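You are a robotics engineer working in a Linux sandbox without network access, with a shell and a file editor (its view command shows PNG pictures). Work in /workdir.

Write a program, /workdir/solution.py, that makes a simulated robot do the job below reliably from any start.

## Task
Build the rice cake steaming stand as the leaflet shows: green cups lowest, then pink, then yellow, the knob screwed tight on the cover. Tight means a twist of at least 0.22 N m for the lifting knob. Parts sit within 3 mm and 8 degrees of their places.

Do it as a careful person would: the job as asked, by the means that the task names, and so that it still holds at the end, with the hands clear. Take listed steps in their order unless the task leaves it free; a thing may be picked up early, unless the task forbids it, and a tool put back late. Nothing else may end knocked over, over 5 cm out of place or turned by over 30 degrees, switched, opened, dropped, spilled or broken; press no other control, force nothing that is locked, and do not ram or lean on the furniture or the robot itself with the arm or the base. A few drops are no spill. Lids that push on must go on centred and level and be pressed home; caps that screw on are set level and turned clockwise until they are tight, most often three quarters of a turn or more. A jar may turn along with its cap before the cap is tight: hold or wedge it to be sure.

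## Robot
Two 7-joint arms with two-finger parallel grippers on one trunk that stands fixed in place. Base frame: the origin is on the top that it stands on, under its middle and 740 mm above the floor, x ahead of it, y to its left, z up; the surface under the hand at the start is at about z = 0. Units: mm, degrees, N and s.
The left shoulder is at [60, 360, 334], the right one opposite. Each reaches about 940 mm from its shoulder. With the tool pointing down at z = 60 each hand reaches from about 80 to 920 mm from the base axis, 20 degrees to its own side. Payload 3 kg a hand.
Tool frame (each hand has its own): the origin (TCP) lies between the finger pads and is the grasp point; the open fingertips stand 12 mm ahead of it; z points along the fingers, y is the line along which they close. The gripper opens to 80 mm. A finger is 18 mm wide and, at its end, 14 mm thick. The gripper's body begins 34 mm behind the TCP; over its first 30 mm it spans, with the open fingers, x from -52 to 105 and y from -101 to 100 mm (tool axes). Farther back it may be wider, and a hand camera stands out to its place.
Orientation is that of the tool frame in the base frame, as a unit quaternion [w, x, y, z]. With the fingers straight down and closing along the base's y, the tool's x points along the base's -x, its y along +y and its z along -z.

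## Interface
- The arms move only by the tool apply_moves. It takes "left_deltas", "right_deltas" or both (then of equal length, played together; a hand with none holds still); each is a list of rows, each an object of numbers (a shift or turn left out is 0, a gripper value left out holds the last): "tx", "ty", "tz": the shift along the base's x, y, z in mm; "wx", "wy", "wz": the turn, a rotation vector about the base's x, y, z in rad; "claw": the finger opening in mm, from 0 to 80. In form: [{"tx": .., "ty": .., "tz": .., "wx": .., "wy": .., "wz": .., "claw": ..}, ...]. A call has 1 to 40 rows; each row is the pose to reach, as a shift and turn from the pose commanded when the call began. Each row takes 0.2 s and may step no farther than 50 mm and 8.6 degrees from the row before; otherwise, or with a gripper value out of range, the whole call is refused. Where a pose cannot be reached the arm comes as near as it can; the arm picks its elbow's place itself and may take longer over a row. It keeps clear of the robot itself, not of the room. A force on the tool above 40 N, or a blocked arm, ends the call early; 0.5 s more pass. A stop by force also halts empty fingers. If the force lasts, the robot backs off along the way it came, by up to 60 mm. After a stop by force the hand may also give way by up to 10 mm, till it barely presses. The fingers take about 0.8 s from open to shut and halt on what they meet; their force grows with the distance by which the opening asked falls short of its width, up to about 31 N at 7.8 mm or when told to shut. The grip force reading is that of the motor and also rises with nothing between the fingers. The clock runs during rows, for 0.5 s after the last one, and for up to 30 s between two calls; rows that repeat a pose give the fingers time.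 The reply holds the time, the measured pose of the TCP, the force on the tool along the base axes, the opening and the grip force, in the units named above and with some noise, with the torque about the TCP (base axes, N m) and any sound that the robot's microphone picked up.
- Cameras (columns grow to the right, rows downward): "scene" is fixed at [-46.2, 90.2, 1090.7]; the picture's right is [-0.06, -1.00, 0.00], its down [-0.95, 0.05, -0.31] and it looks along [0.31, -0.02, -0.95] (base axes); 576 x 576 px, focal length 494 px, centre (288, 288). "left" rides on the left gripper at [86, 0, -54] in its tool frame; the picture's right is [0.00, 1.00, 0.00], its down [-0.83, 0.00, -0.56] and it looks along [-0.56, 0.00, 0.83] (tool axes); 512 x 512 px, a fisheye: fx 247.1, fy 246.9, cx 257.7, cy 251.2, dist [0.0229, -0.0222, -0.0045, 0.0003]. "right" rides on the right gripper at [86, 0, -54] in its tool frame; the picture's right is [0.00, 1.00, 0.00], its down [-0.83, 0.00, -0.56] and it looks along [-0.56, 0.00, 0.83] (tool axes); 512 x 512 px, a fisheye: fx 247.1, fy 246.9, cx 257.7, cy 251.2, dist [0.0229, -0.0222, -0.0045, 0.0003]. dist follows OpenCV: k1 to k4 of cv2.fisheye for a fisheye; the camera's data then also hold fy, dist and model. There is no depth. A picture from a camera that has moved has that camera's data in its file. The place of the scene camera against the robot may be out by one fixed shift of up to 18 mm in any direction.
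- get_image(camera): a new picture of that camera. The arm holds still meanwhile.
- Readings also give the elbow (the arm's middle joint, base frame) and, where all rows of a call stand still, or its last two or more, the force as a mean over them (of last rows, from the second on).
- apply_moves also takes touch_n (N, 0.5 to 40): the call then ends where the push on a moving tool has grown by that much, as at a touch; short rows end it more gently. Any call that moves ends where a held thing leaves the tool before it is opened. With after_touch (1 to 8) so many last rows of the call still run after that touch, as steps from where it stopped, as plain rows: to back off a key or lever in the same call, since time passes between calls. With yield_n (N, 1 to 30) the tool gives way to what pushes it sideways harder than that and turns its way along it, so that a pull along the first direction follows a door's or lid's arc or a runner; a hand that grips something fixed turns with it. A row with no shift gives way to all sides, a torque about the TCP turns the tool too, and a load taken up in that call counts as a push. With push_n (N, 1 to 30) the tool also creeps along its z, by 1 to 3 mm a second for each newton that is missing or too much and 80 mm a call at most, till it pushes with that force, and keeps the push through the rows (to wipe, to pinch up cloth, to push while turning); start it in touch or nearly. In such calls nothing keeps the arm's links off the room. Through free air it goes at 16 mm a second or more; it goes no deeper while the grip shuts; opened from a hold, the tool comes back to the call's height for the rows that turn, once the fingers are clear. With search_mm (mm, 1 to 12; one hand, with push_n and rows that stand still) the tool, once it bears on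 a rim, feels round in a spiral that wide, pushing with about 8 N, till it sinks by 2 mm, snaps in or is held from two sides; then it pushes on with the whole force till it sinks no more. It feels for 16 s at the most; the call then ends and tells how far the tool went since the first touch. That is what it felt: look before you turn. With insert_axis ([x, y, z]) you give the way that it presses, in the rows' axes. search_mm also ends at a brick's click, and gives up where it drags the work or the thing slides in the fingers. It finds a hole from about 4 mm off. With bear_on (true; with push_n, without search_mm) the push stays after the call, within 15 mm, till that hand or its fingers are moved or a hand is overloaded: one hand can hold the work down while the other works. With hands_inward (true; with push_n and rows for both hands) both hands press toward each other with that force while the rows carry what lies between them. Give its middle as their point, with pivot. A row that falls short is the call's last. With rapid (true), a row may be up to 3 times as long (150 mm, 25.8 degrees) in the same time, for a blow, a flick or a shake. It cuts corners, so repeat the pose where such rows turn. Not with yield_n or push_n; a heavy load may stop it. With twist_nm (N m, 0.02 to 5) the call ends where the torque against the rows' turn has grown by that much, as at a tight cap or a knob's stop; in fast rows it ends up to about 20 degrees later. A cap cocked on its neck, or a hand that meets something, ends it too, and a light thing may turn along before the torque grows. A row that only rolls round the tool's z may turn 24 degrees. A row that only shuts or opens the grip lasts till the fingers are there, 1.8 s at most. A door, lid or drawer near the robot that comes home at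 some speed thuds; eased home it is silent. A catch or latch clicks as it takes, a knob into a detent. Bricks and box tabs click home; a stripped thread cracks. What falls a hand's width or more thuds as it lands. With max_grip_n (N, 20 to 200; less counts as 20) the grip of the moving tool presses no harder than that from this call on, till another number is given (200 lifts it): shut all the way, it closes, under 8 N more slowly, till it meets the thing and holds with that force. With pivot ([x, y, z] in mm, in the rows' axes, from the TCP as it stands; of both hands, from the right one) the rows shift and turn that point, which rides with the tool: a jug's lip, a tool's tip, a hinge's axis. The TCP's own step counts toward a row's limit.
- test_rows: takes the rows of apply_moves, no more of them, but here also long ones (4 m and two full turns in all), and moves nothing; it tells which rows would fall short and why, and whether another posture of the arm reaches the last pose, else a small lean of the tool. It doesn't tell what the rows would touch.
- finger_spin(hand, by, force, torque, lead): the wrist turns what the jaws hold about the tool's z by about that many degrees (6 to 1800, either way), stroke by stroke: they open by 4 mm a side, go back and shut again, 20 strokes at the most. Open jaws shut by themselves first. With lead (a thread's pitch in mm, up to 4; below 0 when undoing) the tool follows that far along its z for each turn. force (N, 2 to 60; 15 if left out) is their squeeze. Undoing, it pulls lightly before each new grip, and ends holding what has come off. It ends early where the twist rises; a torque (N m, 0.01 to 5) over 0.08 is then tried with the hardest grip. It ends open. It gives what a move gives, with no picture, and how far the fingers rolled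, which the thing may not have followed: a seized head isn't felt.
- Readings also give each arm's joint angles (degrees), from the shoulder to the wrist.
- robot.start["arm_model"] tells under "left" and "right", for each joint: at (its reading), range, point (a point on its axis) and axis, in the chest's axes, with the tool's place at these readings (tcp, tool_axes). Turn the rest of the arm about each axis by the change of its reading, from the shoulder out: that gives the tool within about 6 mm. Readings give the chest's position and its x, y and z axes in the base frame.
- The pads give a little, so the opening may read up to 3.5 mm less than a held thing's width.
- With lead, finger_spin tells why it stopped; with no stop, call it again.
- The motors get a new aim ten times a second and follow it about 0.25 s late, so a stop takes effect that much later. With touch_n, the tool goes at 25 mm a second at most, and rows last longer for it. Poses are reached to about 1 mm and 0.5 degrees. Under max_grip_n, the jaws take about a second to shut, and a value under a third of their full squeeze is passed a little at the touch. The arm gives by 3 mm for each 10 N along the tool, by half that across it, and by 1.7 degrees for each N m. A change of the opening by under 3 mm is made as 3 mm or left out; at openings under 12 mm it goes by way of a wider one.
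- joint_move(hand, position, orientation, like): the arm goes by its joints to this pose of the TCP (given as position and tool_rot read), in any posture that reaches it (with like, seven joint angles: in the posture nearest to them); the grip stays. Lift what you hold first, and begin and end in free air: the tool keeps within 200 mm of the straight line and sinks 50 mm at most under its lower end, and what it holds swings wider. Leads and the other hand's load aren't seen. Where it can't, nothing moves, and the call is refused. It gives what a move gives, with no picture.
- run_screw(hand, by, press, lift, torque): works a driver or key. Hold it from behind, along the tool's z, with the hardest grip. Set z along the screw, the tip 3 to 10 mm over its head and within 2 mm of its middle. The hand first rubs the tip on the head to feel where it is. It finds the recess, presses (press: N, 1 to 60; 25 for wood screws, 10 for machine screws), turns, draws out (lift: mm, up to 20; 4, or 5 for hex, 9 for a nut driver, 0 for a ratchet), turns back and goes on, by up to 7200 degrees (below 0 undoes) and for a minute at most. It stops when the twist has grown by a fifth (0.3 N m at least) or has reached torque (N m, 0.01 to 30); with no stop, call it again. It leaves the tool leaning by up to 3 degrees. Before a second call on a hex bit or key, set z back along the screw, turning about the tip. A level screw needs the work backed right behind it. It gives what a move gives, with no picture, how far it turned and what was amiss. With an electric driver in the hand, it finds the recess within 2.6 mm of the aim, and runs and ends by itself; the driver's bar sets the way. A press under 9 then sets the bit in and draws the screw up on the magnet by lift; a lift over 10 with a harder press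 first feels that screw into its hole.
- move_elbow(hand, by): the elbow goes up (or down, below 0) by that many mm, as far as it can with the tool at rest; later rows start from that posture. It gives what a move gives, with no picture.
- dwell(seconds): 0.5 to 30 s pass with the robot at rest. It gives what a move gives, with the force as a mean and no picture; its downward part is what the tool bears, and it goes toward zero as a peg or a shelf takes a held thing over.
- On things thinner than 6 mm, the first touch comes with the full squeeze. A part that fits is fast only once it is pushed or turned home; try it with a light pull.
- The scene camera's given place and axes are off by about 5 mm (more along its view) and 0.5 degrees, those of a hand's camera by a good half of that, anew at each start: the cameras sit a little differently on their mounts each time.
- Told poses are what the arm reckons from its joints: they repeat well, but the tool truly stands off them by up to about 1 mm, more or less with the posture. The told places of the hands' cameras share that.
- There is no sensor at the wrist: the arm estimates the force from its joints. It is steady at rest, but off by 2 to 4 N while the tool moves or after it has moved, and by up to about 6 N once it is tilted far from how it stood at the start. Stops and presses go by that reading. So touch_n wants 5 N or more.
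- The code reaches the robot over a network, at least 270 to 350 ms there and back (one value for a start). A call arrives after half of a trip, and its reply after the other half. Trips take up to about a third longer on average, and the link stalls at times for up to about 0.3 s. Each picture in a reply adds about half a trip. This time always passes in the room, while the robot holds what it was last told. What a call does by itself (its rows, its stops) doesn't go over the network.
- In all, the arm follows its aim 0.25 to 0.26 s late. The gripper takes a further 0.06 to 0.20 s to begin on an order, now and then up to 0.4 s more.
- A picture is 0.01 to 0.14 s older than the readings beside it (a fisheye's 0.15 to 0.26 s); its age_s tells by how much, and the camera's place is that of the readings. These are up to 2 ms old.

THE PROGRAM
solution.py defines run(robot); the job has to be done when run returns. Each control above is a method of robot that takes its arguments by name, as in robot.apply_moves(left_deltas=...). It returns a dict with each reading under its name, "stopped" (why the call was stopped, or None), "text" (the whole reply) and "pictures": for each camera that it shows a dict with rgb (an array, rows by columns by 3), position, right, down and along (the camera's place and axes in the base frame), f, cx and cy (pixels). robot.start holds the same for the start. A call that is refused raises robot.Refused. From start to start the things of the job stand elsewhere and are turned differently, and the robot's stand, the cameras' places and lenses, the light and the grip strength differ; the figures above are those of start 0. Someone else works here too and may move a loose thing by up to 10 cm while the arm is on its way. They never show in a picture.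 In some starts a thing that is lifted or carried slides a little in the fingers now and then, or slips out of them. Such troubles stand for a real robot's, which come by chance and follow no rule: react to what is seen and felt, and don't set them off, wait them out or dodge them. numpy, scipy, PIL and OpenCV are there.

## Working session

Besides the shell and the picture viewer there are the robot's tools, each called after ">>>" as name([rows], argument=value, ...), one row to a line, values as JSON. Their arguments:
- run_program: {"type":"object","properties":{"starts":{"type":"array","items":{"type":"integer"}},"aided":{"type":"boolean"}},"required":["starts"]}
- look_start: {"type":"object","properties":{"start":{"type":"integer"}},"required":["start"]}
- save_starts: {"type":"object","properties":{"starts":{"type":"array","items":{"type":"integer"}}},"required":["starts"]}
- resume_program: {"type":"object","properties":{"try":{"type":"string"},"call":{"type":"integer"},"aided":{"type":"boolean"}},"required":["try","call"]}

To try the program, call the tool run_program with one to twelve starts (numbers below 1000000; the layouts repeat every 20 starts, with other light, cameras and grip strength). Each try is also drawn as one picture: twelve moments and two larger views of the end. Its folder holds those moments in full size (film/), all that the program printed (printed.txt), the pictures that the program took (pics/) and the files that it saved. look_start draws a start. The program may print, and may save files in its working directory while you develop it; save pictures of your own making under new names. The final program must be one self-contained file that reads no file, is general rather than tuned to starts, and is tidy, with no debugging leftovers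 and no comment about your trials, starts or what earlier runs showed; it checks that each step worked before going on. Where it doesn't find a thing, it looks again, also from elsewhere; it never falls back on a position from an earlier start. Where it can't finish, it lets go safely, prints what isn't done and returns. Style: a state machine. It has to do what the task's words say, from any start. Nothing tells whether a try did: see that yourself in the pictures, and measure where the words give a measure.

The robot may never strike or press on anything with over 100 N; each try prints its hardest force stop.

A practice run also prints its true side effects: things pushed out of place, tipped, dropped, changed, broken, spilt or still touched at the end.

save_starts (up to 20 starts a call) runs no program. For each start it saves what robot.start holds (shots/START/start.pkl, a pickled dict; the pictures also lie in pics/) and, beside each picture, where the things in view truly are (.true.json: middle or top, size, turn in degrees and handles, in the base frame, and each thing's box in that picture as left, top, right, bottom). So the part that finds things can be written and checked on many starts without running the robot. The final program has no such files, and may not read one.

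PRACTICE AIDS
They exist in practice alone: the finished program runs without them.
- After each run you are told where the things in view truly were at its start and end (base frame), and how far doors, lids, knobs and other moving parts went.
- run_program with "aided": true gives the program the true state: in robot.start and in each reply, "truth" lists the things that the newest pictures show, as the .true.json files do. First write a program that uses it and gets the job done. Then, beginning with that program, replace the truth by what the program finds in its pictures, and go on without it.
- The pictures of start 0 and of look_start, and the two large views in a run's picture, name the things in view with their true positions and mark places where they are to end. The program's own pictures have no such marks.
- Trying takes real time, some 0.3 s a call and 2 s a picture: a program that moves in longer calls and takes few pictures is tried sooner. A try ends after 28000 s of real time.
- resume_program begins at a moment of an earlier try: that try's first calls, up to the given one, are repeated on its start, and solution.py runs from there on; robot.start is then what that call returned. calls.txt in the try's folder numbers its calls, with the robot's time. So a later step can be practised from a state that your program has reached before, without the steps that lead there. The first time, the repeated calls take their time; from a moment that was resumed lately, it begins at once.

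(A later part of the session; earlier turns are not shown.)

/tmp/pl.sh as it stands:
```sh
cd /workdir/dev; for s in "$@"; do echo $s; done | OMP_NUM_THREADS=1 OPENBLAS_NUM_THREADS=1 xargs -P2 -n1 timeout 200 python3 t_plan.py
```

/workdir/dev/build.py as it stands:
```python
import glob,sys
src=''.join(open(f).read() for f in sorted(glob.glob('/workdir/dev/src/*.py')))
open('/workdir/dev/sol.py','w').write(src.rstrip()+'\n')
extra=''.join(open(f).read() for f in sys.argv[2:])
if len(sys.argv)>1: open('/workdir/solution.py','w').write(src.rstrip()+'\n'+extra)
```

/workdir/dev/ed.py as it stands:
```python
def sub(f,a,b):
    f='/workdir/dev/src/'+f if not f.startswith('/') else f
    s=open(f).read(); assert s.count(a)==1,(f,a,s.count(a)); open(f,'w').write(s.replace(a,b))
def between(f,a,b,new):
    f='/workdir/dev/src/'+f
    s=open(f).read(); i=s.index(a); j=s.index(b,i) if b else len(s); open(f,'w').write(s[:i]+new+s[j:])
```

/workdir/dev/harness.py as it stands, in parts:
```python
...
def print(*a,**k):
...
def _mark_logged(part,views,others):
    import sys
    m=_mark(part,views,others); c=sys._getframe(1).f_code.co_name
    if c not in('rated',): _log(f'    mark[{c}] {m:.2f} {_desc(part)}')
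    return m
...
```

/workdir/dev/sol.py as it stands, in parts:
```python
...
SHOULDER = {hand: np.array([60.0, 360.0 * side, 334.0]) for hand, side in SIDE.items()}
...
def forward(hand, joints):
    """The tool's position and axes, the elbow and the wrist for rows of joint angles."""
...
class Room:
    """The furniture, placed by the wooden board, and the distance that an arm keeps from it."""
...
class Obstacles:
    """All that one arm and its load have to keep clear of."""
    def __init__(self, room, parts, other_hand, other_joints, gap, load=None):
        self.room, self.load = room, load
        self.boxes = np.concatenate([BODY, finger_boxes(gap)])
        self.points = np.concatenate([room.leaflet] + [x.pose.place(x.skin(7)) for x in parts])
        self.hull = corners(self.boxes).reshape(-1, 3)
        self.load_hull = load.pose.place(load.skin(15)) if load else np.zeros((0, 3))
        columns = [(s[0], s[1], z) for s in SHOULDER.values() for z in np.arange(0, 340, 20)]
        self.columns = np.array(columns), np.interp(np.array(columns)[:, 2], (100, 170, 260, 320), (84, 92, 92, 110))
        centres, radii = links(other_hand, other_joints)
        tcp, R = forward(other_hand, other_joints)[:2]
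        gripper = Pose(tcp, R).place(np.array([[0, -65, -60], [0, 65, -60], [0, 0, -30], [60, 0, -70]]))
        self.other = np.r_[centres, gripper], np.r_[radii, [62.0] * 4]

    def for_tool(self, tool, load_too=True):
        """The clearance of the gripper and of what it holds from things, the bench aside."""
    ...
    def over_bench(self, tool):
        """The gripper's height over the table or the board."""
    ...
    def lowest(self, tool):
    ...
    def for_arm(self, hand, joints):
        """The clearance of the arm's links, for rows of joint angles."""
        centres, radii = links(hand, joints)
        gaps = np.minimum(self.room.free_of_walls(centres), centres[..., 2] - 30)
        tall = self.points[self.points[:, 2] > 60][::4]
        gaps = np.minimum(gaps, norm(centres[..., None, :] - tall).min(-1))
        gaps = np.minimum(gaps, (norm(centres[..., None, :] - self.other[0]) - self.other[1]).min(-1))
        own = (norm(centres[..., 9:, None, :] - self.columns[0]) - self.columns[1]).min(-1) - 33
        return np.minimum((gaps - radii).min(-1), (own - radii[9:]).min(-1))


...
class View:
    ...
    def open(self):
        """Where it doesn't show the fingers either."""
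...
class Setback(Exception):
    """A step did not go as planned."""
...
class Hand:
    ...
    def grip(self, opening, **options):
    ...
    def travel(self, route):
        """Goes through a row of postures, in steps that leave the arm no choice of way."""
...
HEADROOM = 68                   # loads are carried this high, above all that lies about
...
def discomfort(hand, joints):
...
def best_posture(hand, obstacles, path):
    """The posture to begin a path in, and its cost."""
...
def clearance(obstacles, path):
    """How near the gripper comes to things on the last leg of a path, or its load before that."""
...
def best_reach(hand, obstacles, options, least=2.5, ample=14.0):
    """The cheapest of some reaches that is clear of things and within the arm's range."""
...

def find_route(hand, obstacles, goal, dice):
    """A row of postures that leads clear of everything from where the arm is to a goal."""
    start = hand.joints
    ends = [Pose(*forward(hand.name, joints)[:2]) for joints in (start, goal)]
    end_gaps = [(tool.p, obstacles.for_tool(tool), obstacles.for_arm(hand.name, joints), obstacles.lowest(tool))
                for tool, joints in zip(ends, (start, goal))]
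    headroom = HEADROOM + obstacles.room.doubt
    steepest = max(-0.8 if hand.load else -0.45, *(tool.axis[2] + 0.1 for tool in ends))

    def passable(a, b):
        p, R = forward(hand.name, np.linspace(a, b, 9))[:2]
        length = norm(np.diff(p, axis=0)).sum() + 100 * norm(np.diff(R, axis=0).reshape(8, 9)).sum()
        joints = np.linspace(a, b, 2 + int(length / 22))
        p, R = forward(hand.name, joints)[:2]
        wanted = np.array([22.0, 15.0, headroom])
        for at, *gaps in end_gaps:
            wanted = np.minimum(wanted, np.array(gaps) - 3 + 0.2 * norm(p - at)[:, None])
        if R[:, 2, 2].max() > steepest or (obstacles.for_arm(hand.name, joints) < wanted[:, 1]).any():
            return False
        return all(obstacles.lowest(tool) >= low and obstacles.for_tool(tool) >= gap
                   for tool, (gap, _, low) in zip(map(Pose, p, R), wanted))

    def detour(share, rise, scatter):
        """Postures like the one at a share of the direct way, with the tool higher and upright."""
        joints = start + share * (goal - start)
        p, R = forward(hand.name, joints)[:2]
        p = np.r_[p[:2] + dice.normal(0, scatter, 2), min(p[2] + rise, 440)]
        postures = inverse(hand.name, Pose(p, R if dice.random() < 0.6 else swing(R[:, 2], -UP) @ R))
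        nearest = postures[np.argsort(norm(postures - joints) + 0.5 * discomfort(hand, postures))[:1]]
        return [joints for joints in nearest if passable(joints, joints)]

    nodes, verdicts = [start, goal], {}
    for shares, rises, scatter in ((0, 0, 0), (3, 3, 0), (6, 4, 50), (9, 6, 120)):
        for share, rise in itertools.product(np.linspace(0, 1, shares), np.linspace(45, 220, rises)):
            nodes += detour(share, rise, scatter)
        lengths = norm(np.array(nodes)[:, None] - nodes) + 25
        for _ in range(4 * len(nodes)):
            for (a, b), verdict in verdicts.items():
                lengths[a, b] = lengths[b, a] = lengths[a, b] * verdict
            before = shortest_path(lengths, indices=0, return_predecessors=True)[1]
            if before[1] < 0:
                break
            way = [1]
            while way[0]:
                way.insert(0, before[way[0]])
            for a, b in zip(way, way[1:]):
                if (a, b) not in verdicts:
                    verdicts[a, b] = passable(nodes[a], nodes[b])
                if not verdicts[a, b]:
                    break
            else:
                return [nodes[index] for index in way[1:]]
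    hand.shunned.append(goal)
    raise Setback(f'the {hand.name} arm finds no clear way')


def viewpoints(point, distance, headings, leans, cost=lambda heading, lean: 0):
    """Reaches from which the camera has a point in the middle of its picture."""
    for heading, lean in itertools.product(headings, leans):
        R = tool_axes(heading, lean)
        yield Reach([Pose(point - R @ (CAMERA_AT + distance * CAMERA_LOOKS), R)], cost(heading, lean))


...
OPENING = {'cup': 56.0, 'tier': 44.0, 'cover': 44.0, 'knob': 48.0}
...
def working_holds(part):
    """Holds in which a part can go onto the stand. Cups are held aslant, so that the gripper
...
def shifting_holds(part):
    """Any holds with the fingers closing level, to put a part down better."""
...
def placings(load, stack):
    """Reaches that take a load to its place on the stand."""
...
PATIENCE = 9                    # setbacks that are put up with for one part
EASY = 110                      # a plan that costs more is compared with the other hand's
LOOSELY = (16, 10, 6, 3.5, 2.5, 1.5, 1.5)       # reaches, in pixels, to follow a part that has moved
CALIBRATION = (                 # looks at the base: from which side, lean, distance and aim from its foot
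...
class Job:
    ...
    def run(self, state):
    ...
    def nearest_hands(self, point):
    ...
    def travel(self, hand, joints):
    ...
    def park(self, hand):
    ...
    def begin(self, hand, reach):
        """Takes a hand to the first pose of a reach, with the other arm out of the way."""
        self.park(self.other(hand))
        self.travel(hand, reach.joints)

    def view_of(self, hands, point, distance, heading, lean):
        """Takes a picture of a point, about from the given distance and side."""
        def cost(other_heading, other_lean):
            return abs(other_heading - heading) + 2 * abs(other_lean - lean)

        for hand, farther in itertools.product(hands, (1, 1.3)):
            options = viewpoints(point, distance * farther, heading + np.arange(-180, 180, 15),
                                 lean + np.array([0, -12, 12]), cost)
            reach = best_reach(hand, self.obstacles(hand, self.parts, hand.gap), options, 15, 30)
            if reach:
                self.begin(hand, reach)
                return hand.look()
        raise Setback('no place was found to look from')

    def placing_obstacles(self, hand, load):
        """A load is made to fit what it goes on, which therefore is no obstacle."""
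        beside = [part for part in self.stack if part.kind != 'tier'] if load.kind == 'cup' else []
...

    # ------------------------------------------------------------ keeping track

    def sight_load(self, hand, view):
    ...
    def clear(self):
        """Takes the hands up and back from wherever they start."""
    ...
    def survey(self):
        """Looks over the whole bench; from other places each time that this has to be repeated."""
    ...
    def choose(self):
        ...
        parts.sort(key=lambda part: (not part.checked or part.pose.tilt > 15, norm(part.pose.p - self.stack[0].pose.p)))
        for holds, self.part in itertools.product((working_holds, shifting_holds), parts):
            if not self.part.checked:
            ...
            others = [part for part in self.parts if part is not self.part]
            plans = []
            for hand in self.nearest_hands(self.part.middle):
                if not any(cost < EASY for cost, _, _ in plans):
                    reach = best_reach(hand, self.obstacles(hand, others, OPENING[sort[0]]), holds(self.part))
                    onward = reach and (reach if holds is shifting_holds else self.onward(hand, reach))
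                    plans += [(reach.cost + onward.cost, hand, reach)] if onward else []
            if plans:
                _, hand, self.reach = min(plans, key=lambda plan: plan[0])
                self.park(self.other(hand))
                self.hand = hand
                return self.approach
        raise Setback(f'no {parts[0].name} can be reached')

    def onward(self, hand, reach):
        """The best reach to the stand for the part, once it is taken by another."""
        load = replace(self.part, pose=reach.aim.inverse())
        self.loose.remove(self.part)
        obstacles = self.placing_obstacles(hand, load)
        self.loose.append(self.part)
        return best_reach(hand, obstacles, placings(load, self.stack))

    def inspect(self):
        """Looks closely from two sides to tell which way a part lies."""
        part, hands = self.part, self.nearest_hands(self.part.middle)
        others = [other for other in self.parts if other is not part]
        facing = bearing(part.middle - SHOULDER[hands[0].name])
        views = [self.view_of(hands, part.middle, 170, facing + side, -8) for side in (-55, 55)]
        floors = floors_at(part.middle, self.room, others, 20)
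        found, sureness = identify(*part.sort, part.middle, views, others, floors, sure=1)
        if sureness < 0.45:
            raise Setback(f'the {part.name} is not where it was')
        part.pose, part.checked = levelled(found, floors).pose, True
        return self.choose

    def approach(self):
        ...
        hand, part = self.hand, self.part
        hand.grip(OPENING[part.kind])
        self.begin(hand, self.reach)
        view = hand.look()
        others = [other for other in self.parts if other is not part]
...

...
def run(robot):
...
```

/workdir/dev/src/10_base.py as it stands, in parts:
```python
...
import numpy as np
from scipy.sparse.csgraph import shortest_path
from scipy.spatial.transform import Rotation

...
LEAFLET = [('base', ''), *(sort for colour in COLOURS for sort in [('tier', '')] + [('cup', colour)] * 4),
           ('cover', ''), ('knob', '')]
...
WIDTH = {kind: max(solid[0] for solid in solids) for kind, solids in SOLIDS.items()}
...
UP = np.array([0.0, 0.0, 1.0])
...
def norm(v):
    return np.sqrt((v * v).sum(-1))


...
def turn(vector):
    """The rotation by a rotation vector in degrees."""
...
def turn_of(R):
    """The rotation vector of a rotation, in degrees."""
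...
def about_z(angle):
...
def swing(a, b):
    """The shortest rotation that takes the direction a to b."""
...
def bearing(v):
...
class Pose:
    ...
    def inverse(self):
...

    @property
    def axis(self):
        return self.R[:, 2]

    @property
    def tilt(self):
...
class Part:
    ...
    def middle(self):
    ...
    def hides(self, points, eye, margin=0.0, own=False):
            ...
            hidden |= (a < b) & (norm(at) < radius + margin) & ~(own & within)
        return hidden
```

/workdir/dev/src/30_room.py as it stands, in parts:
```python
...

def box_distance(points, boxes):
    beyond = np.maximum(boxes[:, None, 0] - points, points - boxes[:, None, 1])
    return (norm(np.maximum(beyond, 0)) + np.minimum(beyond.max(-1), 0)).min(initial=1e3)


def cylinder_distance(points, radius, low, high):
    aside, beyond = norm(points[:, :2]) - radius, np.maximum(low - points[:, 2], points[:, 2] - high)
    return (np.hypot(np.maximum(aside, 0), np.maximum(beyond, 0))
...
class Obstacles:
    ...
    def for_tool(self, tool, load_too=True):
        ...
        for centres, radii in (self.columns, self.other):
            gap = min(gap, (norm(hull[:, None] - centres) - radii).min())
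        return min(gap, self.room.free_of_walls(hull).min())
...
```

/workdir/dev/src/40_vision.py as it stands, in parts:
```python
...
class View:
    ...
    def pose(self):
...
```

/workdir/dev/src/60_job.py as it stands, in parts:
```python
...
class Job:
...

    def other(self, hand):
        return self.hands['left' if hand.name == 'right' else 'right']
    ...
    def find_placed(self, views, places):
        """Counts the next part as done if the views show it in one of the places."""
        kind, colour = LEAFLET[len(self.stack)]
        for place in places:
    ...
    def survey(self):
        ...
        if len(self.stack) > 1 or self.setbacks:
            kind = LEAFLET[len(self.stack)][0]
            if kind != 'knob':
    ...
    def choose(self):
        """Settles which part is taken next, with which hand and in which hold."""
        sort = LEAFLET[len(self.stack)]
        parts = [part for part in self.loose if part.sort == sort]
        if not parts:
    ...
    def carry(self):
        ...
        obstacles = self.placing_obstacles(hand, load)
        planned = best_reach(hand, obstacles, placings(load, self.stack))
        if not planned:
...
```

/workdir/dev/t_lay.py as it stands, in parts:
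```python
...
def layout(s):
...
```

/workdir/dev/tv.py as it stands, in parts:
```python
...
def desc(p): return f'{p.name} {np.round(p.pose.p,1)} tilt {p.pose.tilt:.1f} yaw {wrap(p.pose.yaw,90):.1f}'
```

```bash
cd /workdir/dev; python3 - <<'EOF'
from ed import *
between('50_hand.py','def find_route','def viewpoints','''def find_route(hand, obstacles, goal, dice):
    """A row of postures that leads clear of everything from where the arm is to a goal. Trees of
    postures grow from both ends till they meet."""
    start = hand.joints
    ends = [Pose(*forward(hand.name, joints)[:2]) for joints in (start, goal)]
    end_gaps = [(tool.p, obstacles.for_tool(tool), obstacles.for_arm(hand.name, joints), obstacles.lowest(tool))
                for tool, joints in zip(ends, (start, goal))]
    steepest = max(-0.8 if hand.load else -0.45, *(tool.axis[2] + 0.1 for tool in ends))

    def advance(a, b):
        """The share of the direct way between two postures that is clear."""
        p, R = forward(hand.name, np.linspace(a, b, 9))[:2]
        length = norm(np.diff(p, axis=0)).sum() + 100 * norm(np.diff(R, axis=0).reshape(8, 9)).sum()
        joints = np.linspace(a, b, 2 + int(length / 18))
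        p, R = forward(hand.name, joints)[:2]
        wanted = np.array([22.0, 15.0, HEADROOM + obstacles.room.doubt])
        for at, *gaps in end_gaps:
            wanted = np.minimum(wanted, np.array(gaps) - 2 + 0.12 * norm(p - at)[:, None])
        for index, (tool, (gap, arm_gap, low)) in enumerate(zip(map(Pose, p, R), wanted)):
            if index and (tool.axis[2] > steepest or obstacles.lowest(tool) < low or obstacles.for_tool(tool) < gap
                          or obstacles.for_arm(hand.name, joints[index]) < arm_gap):
                return (index - 1) / (len(joints) - 1)
        return 1

    def wander(joints):
        """A posture near by, mostly with the tool higher and more upright."""
        p, R = forward(hand.name, joints)[:2]
        size = dice.uniform(0.2, 1)
        p = np.minimum(p + size * dice.normal([0, 0, 80], 70), [1e3, 1e3, 440])
        R = about_z(size * dice.normal(0, 30)) @ turn(dice.uniform(0, size) * turn_of(swing(R[:, 2], -UP))) @ R
        postures = inverse(hand.name, Pose(p, R))
        costs = norm(postures - joints) + dice.uniform(0, 1.5) * discomfort(hand, postures)
        return postures[costs.argmin()] if len(postures) else joints

    def shortened(way):
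        route = []
        while len(way) > 1:
            index = next((index for index in range(len(way) - 1, 1, -1) if advance(way[0], way[index]) == 1), 1)
            route, way = route + [way[index]], way[index:]
        return route

    if advance(start, goal) == 1:
        return [goal]
    trees, routes = ([[start]], [[goal]]), []       # each branch is the row of postures from the root
    for attempt in range(1200):
        side = attempt % 2
        branch = trees[side][int(len(trees[side]) * dice.random())]
        joints = wander(branch[-1])
        if advance(branch[-1], joints) == 1:
            branch = [*branch, joints]
            other = min(trees[1 - side], key=lambda other: norm(other[-1] - joints) * dice.uniform(1, 1.3))
            share = advance(joints, other[-1])
            trees[side].append(branch)
            if share == 1:
                routes.append(shortened((branch + other[::-1])[::-1 if side else 1]))
            elif share > 0.25:
                trees[side].append([*branch, joints + 0.8 * share * (other[-1] - joints)])
        if len(routes) > 2 or (routes and attempt > 40):
            return min(routes, key=lambda route: (norm(np.diff([start, *route], axis=0)) + 25).sum())
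    hand.shunned.append(goal)
    raise Setback(f'the {hand.name} arm finds no clear way')


''')
sub('10_base.py','from scipy.sparse.csgraph import shortest_path\n','')
sub('30_room.py',"""        self.hull = corners""","""        self.tall = self.points[self.points[:, 2] > 60][::4]
        self.hull = corners""")
sub('30_room.py',"""        tall = self.points[self.points[:, 2] > 60][::4]
        gaps = np.minimum(gaps, norm(centres[..., None, :] - tall).min(-1))""","""        gaps = np.minimum(gaps, norm(centres[..., None, :] - self.tall).min(-1))""")
sub('60_job.py',"itertools.product(hands, (1, 1.3)):","[(hand, farther) for farther in (1, 1.3, 1.7) for hand in hands]:")
sub('60_job.py',"lean + np.array([0, -12, 12]), cost)","lean + np.array([0, -12, 12, 24]), cost)")
between('60_job.py','        for holds, self.part in','    def inspect','''        plans = []
        for part in parts:
            if not part.checked:
                self.part = part
                return self.inspect
            for hand in self.nearest_hands(part.middle):
                plans += [(cost, part, hand, reach) for cost, reach in self.plans(hand, part)]
                if plans and plans[-1][0] < EASY:
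                    break
            if any(reach.cost < EASY for *_, reach in plans):
                break
        if not plans:
            raise Setback(f'no {parts[0].name} can be reached')
        _, self.part, self.hand, self.reach = min(plans, key=lambda plan: plan[0])
        return self.approach

    def plans(self, hand, part):
        """Ways to take a part, with their costs: to go onto the stand or, where that is hard, aside first."""
        obstacles = self.obstacles(hand, [other for other in self.parts if other is not part], OPENING[part.kind])
        reach, onward = best_reach(hand, obstacles, working_holds(part)), None
        if reach:
            load = replace(part, pose=reach.aim.inverse())
            onward = best_reach(hand, self.placing_obstacles(hand, load, part), placings(load, self.stack))
        if onward:
            yield reach.cost + onward.cost, reach
        if not onward or reach.cost > DETOUR:
            reach = best_reach(hand, obstacles, shifting_holds(part))
            if reach:
                reach.cost += DETOUR
                yield reach.cost + (onward.cost if onward else 1000), reach

''')
sub('60_job.py',"EASY = 110                      # a plan that costs more is compared with the other hand's\n","EASY = 120                      # a plan that costs more is compared with others\nDETOUR = 170                    # the cost of putting a part down on the way\n")
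between('60_job.py','    def placing_obstacles','    # ------------------------------------------------------------ keeping','''    def placing_obstacles(self, hand, load, taken=None):
        """A load is made to fit what it goes on, which therefore is no obstacle."""
        parts = [part for part in self.loose if part is not taken]
        parts += [part for part in self.stack if load.kind == 'cup' and part.kind != 'tier']
        return self.obstacles(hand, parts, OPENING[load.kind], load)

''')
sub('60_job.py',"""        hand.grip(OPENING[part.kind])
        self.begin(hand, self.reach)
""","""        self.park(self.other(hand))
        hand.grip(OPENING[part.kind])
        self.travel(hand, self.reach.joints)
""")
EOF
python3 build.py; python3 - <<'EOF'
import pickle,glob,sys
sys.path.insert(0,'/workdir/dev')
from sol import *
for f in glob.glob('/tmp/rf_*.pkl'):
    x=pickle.load(open(f,'rb')); x[3].tall=x[3].points[x[3].points[:,2]>60][::4]; pickle.dump(x,open(f,'wb'))
EOF
time OMP_NUM_THREADS=1 python3 t_rf.py
```

```text
14_3_right  4n 125deg 1.9s 2n 147deg 1.5s 3n 93deg 1.0s
18_12_left cup 6n 542deg 33.4s FAIL 36.3s 5n 411deg 5.7s
18_12_right  4n 334deg 3.4s 3n 207deg 2.2s 4n 231deg 2.8s
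18_5_right  2n 146deg 0.8s 2n 180deg 0.8s 3n 264deg 1.1s
19_3_left  3n 214deg 0.9s 3n 184deg 1.6s 3n 183deg 1.4s
19_7_right cup 2n 213deg 4.5s 3n 233deg 4.4s 2n 180deg 2.7s
19_8_right  3n 227deg 2.0s 2n 199deg 1.8s 3n 295deg 1.3s
7_2_right cup 4n 121deg 1.2s 4n 137deg 1.1s 5n 225deg 1.1s
7_3_right  2n 86deg 0.6s 3n 60deg 2.2s 2n 73deg 1.2s
7_5_left  2n 180deg 1.7s 2n 177deg 2.6s 2n 157deg 1.4s
real	2m5.219s
user	1m56.877s
sys	0m6.741s
```

```bash
cd /workdir/dev; cat > t_prof.py <<'EOF'
from sol import *
import pickle,types,cProfile,pstats
name,q0,load,ob,q1=pickle.load(open('/tmp/rf_19_7_right.pkl','rb')); hand=types.SimpleNamespace(name=name,joints=q0,load=load,shunned=[])
print(len(ob.points),len(ob.tall),len(ob.hull),len(ob.load_hull))
cProfile.run('find_route(hand,ob,q1,np.random.default_rng(0))','/tmp/prof')
pstats.Stats('/tmp/prof').sort_stats('cumtime').print_stats(12)
EOF
OMP_NUM_THREADS=1 python3 t_prof.py | grep -v "^$" | cut -c1-130
```

```text
4238 267 88 39
Fri Jan  1 15:24:04 2027    /tmp/prof
         987484 function calls (987474 primitive calls) in 5.389 seconds
   Ordered by: cumulative time
   List reduced from 155 to 12 due to restriction <12>
   ncalls  tottime  percall  cumtime  percall filename:lineno(function)
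        1    0.000    0.000    5.389    5.389 {built-in method builtins.exec}
        1    0.000    0.000    5.389    5.389 <string>:1(<module>)
        1    0.006    0.006    5.388    5.388 /workdir/dev/sol.py:1034(find_route)
      197    0.038    0.000    4.968    0.025 /workdir/dev/sol.py:1043(advance)
     1648    0.387    0.000    3.919    0.002 /workdir/dev/sol.py:314(for_tool)
     1648    0.812    0.000    2.451    0.001 /workdir/dev/sol.py:276(box_distance)
    46500    2.208    0.000    2.208    0.000 {method 'reduce' of 'numpy.ufunc' objects}
    18947    0.232    0.000    1.287    0.000 /workdir/dev/sol.py:38(norm)
     1648    0.003    0.000    1.097    0.001 {method 'max' of 'numpy.ndarray' objects}
    19462    0.012    0.000    1.056    0.000 {method 'sum' of 'numpy.ndarray' objects}
```

```bash
cd /workdir/dev; python3 - <<'EOF'
from ed import *
sub('10_base.py',"return np.sqrt((v * v).sum(-1))","return np.sqrt(np.einsum('...i,...i', v, v))")
between('30_room.py','def box_distance','def cylinder_distance','''def box_distance(points, boxes):
    points = np.ascontiguousarray(points.T)
    beyond = np.maximum(boxes[:, 0, :, None] - points, points - boxes[:, 1, :, None])
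    return (np.sqrt((np.maximum(beyond, 0) ** 2).sum(1)) + np.minimum(beyond.max(1), 0)).min(initial=1e3)


''')
sub('30_room.py',"gap = min(gap, (norm(hull[:, None] - centres) - radii).min())","gap = min(gap, (cdist(hull, centres) - radii).min())")
sub('10_base.py','from scipy.spatial.transform','from scipy.spatial.distance import cdist\nfrom scipy.spatial.transform')
EOF
python3 build.py;  OMP_NUM_THREADS=1 python3 t_prof.py | grep -v "^$" | cut -c1-130 | sed -n 3,12p; rm /tmp/rf_*; time bash /tmp/pl.sh 7 19 18 14 15 3 5 10 12 | uniq -c | cut -c1-400
```

```text
         1063285 function calls (1063275 primitive calls) in 2.886 seconds
   Ordered by: cumulative time
   List reduced from 169 to 12 due to restriction <12>
   ncalls  tottime  percall  cumtime  percall filename:lineno(function)
        1    0.000    0.000    2.886    2.886 {built-in method builtins.exec}
        1    0.000    0.000    2.886    2.886 <string>:1(<module>)
        1    0.005    0.005    2.885    2.885 /workdir/dev/sol.py:1036(find_route)
      197    0.030    0.000    2.480    0.013 /workdir/dev/sol.py:1045(advance)
     1648    0.195    0.000    1.527    0.001 /workdir/dev/sol.py:316(for_tool)
     1554    0.116    0.000    0.772    0.000 /workdir/dev/sol.py:338(for_arm)
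      1 7 18 38s calls 326 trav 7788 l27 r81 r52 r82 l77 l183 r42 r57 l59 r55 l199 r59 r41 l51 r41 l27 r125
      1 19 18 40s calls 322 trav 7766 r48 l44 r43 r62 r107 l21 r41 r55 r28 r242 l253 r40 l77 l90 r38 l33 r29
      1 18 18 44s calls 310 trav 7121 r51 r42 r52 r32 r75 l21 r47 r44 r42 l101 l207 r47 r34 r42 r218 l28 l27
      1 14 18 47s calls 406 trav 10531 r36 r61 l76 l100 r131 r113 r34 l66 r71 l873[shift pink cup [ 211.1 -334.    10.2] tilt 54.0 yaw 0.0] l97 l36 r75 l53 r52 r41 l32 l559[shift knob [613.5  10.6  25.7] tilt 179.3 yaw 29.3] l342[shift knob [420.7 162.8  34.1] tilt 99.4 yaw 0.1] l252[shift knob [418.9 163.9  21.1] tilt 55.4 yaw 0.1] l20
     10     5 Setback: no green cup can be reached.
      1     5 Not done: green cup, tier, pink cup, pink cup, pink cup, pink cup, tier, yellow cup, yellow cup, yellow cup, yellow cup, cover, knob
      1 15 5 14s calls 168 trav 5712 r58 r35 l55 r71
      1 3 18 38s calls 343 trav 8432 r42 r43 r34 l113 r54 l26 l50 r46 l65 r44 r127 r33 r35 r48 l841 l45 l411[shift knob [544.   45.7  18.1] tilt 94.0 yaw 0.8] r136
      1 5 18 65s calls 381 trav 8804 l36 l82 r38 r238 l876[shift green cup [ 197. -275.   21.] tilt 90.0 yaw 0.0] l330[shift green cup [355.   54.   35.9] tilt 90.0 yaw 0.0] l81 l29 l69 r44 r53 r59 r244[shift tier [214.4 239.7  13.9] tilt 10.6 yaw 24.4] l38 l101 r44 r42 r814[shift yellow cup [ 204.1 -490.    10.2] tilt 54.0 yaw 0.0] l116 l36 r21
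      1 10 18 36s calls 322 trav 7767 l64 l100 l73 r52 r166 l25 l48 r49 l84 r46 r251 r44 l82 l68 r43 l36 r25
      1 12 18 32s calls 310 trav 6987 r30 l116 l60 l73 l70 l32 l66 r46 l65 r52 r250 r27 l88 r44 r51 l27 r28
real	3m14.756s
user	5m46.227s
sys	0m1.382s
```

```bash
cd /workdir/dev; cat > t_d15.py <<'EOF'
from t_lay import *
b,F=layout(15); room=Room(b,[-46,90])
p=min([p for p in F if p.colour=='green'],key=lambda p:norm(p.middle[:2]-SHOULDER['right'][:2]))
print(desc(p),np.round(p.middle),np.round(p.pose.axis,2),[desc(o) for o in F if o is not p and norm(o.middle-p.middle)<130])
V,T=survey(15); print([x for x in T if norm(np.array(x['centre'])-p.middle)<10][:1])
import types
for h,oq in(('right',[-70,-31,-4,145,-2,67,2]),('left',[-70,-31,4,145,2,67,-2])):
    ob=Obstacles(room,[o for o in F if o is not p],'left' if h=='right' else 'right',np.array(oq,float),56)
    hand=types.SimpleNamespace(name=h,joints=np.array(oq,float),shunned=[])
    for r in shifting_holds(p):
        T=r.path[-1]
        if T.p[2]>p.middle[2]+9: continue
        g=clearance(ob,r.path); Q=inverse(h,T)
        if g>-5: print(h,round(bearing(-T.R[:,0])),round(180-T.tilt),f'gap {g:.0f} bench {ob.over_bench(T):.0f}',len(Q),len(inverse(h,r.path[0])),np.round(ob.for_arm(h,Q).max()) if len(Q) else '',best_posture(hand,ob,r.path)[1])
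EOF
python3 t_d15.py
```

```text
green cup [ 203.3 -359.    10.4] tilt 55.0 yaw 0.0 [ 191. -359.   19.] [-0.82  0.    0.57] ['pink cup [ 274.  -338.7   14. ] tilt 0.0 yaw 0.7']
[{'name': 'green cake cup', 'centre': [191.0, -359.0, 19.0], 'size': [44.0, 42.0, 30.0], 'yaw': 77.0, 'tilt': 55, 'foot_top_z': [-14.0, 52.0]}]
right 180 6 gap -3 bench 13 110 128 -35.0 inf
right 180 14 gap -3 bench 12 232 148 -14.0 inf
right 180 18 gap -4 bench 11 236 98 -4.0 inf
left 180 6 gap -3 bench 13 101 105 -35.0 inf
left 180 14 gap -3 bench 12 101 104 -14.0 inf
left 180 18 gap -4 bench 11 93 107 -4.0 inf
```

```bash
cd /workdir/dev; python3 - <<'EOF'
from ed import *
between('60_job.py','        plans = []\n        for part in parts:','        if not plans:','''        neighbours = [part for part in self.loose if part.sort != sort and apart(part, parts[0]) < 110]
        plans = []
        for part in parts + sorted(neighbours, key=partial(apart, parts[0])):
            if any(part in neighbours or reach.cost < EASY for *_, reach in plans):
                break
            if not part.checked:
                self.part = part
                return self.inspect
            for hand in self.nearest_hands(part.middle):
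                plans += [(cost, part, hand, reach) for cost, reach in self.plans(hand, part)]
                if plans and plans[-1][0] < EASY:
                    break
''')
sub('60_job.py','''        """Settles which part is taken next, with which hand and in which hold."""
        sort = LEAFLET[len(self.stack)]
''','''        """Settles which part is taken next, with which hand and in which hold. Where no part of the
        sort that is due can be reached, a neighbour is taken out of the way."""
        sort = self.due
''')
sub('60_job.py',"reach, onward = best_reach(hand, obstacles, working_holds(part)), None","reach, onward = part.sort == self.due and best_reach(hand, obstacles, working_holds(part)), None")
sub('60_job.py',"planned = best_reach(hand, obstacles, placings(load, self.stack))","planned = load.sort == self.due and best_reach(hand, obstacles, placings(load, self.stack))")
sub('60_job.py',"""    def other(self, hand):""","""    @property
    def due(self):
        return LEAFLET[len(self.stack)]

    def other(self, hand):""")
sub('60_job.py',"kind, colour = LEAFLET[len(self.stack)]","kind, colour = self.due")
sub('60_job.py',"kind = LEAFLET[len(self.stack)][0]","kind = self.due[0]")
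sub('10_base.py','''        return hidden

''','''        return hidden


def apart(a, b):
    """The room between two parts, seen from above."""
    return norm((a.middle - b.middle)[:2]) - WIDTH[a.kind] - WIDTH[b.kind]

''')
EOF
python3 build.py; bash /tmp/pl.sh 15 | uniq -c | cut -c1-500; grep -n -i -B1 -A3 "spin" ../runs/007_start0/printed.txt | cut -c1-330 | head -60
```

```text
      1 15 18 38s calls 384 trav 9685 r58 r35 l55 r71 l271[shift pink cup [ 274.  -338.7   14. ] tilt 0.0 yaw 0.7] l871[shift green cup [ 203.3 -359.    10.4] tilt 55.0 yaw 0.0] l110 l31 r53 r43 r42 l37 r355[shift tier [237.2 443.1  14. ] tilt 0.0 yaw 39.0] l45 r47 l65 r66 r51 l41 l41
78-[]
79:spin 159.4 92.41929006576538 [301.1, 98.5, 216.5] [2.3, -1.9, 0.6] [0.21, 0.13, 0.06] 50.4 [80.5, -27.9, -36.5, 161.1, -23.7, 44.0, -206.3] None ['fingers rolled: 720.0', 'strokes: 5'] ['left_mean force', 'right_mean force', 'fingers rolled', 'strokes']
80-snap left spun 1.2
81-[{'name': 'drip cover', 'centre': [301.0, 98.0, 47.0], 'size': [146.0, 146.0, 22.0], 'yaw': -95.0, 'tilt': 0, 'foot_top_z': [36.0, 58.0]}]
82:spin 212.5 100.70277285575867 [301.2, 98.6, 214.5] [0.4, -0.2, 1.5] [0.19, -0.07, -0.15] 50.4 [82.1, -27.7, -38.4, 160.7, -23.5, 44.5, -206.7] None ['fingers rolled: 720.0', 'strokes: 5'] ['left_mean force', 'right_mean force', 'fingers rolled', 'strokes']
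83-snap left spun 1.2
84-[{'name': 'drip cover', 'centre': [301.0, 98.0, 47.0], 'size': [146.0, 146.0, 22.0], 'yaw': -95.0, 'tilt': 0, 'foot_top_z': [36.0, 58.0]}]
85:spin 265.9 95.02903008460999 [299.8, 99.0, 211.9] [1.7, -0.5, 0.8] [0.08, -0.04, 0.08] 50.7 [81.3, -27.2, -37.2, 161.1, -23.7, 44.0, -206.7] None ['fingers rolled: 720.0', 'strokes: 5'] ['left_mean force', 'right_mean force', 'fingers rolled', 'strokes']
86-snap left spun 1.2
87-[{'name': 'drip cover', 'centre': [300.0, 99.0, 47.0], 'size': [146.0, 146.0, 22.0], 'yaw': -101.0, 'tilt': 0, 'foot_top_z': [36.0, 58.0]}]
88:spin 328.0 125.93208312988281 [301.3, 103.0, 213.8] [0.6, -0.9, 0.2] [0.31, 0.01, 0.06] 50.7 [76.3, -27.2, -32.7, 162.1, -21.7, 42.8, -208.4] None ['fingers rolled: 720.0', 'strokes: 5'] ['left_mean force', 'right_mean force', 'fingers rolled', 'strokes']
89-snap left spun 1.1
90-[{'name': 'drip cover', 'centre': [302.0, 102.0, 47.0], 'size': [146.0, 146.0, 22.0], 'yaw': -46.0, 'tilt': 0, 'foot_top_z': [36.0, 58.0]}]
91-grip left 60 59.6 0.1 [301.3, 103.0, 213.8] [0.6, -0.9, 0.2] 329.8 []
```

```bash
cd /workdir/dev; python3 - <<'EOF'
from ed import *
sub('/workdir/dev/harness.py',"c not in('rated',)","c not in('rated','sight_load','sight_stand')")
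EOF
python3 build.py x harness.py
```

```text
(no output)
```

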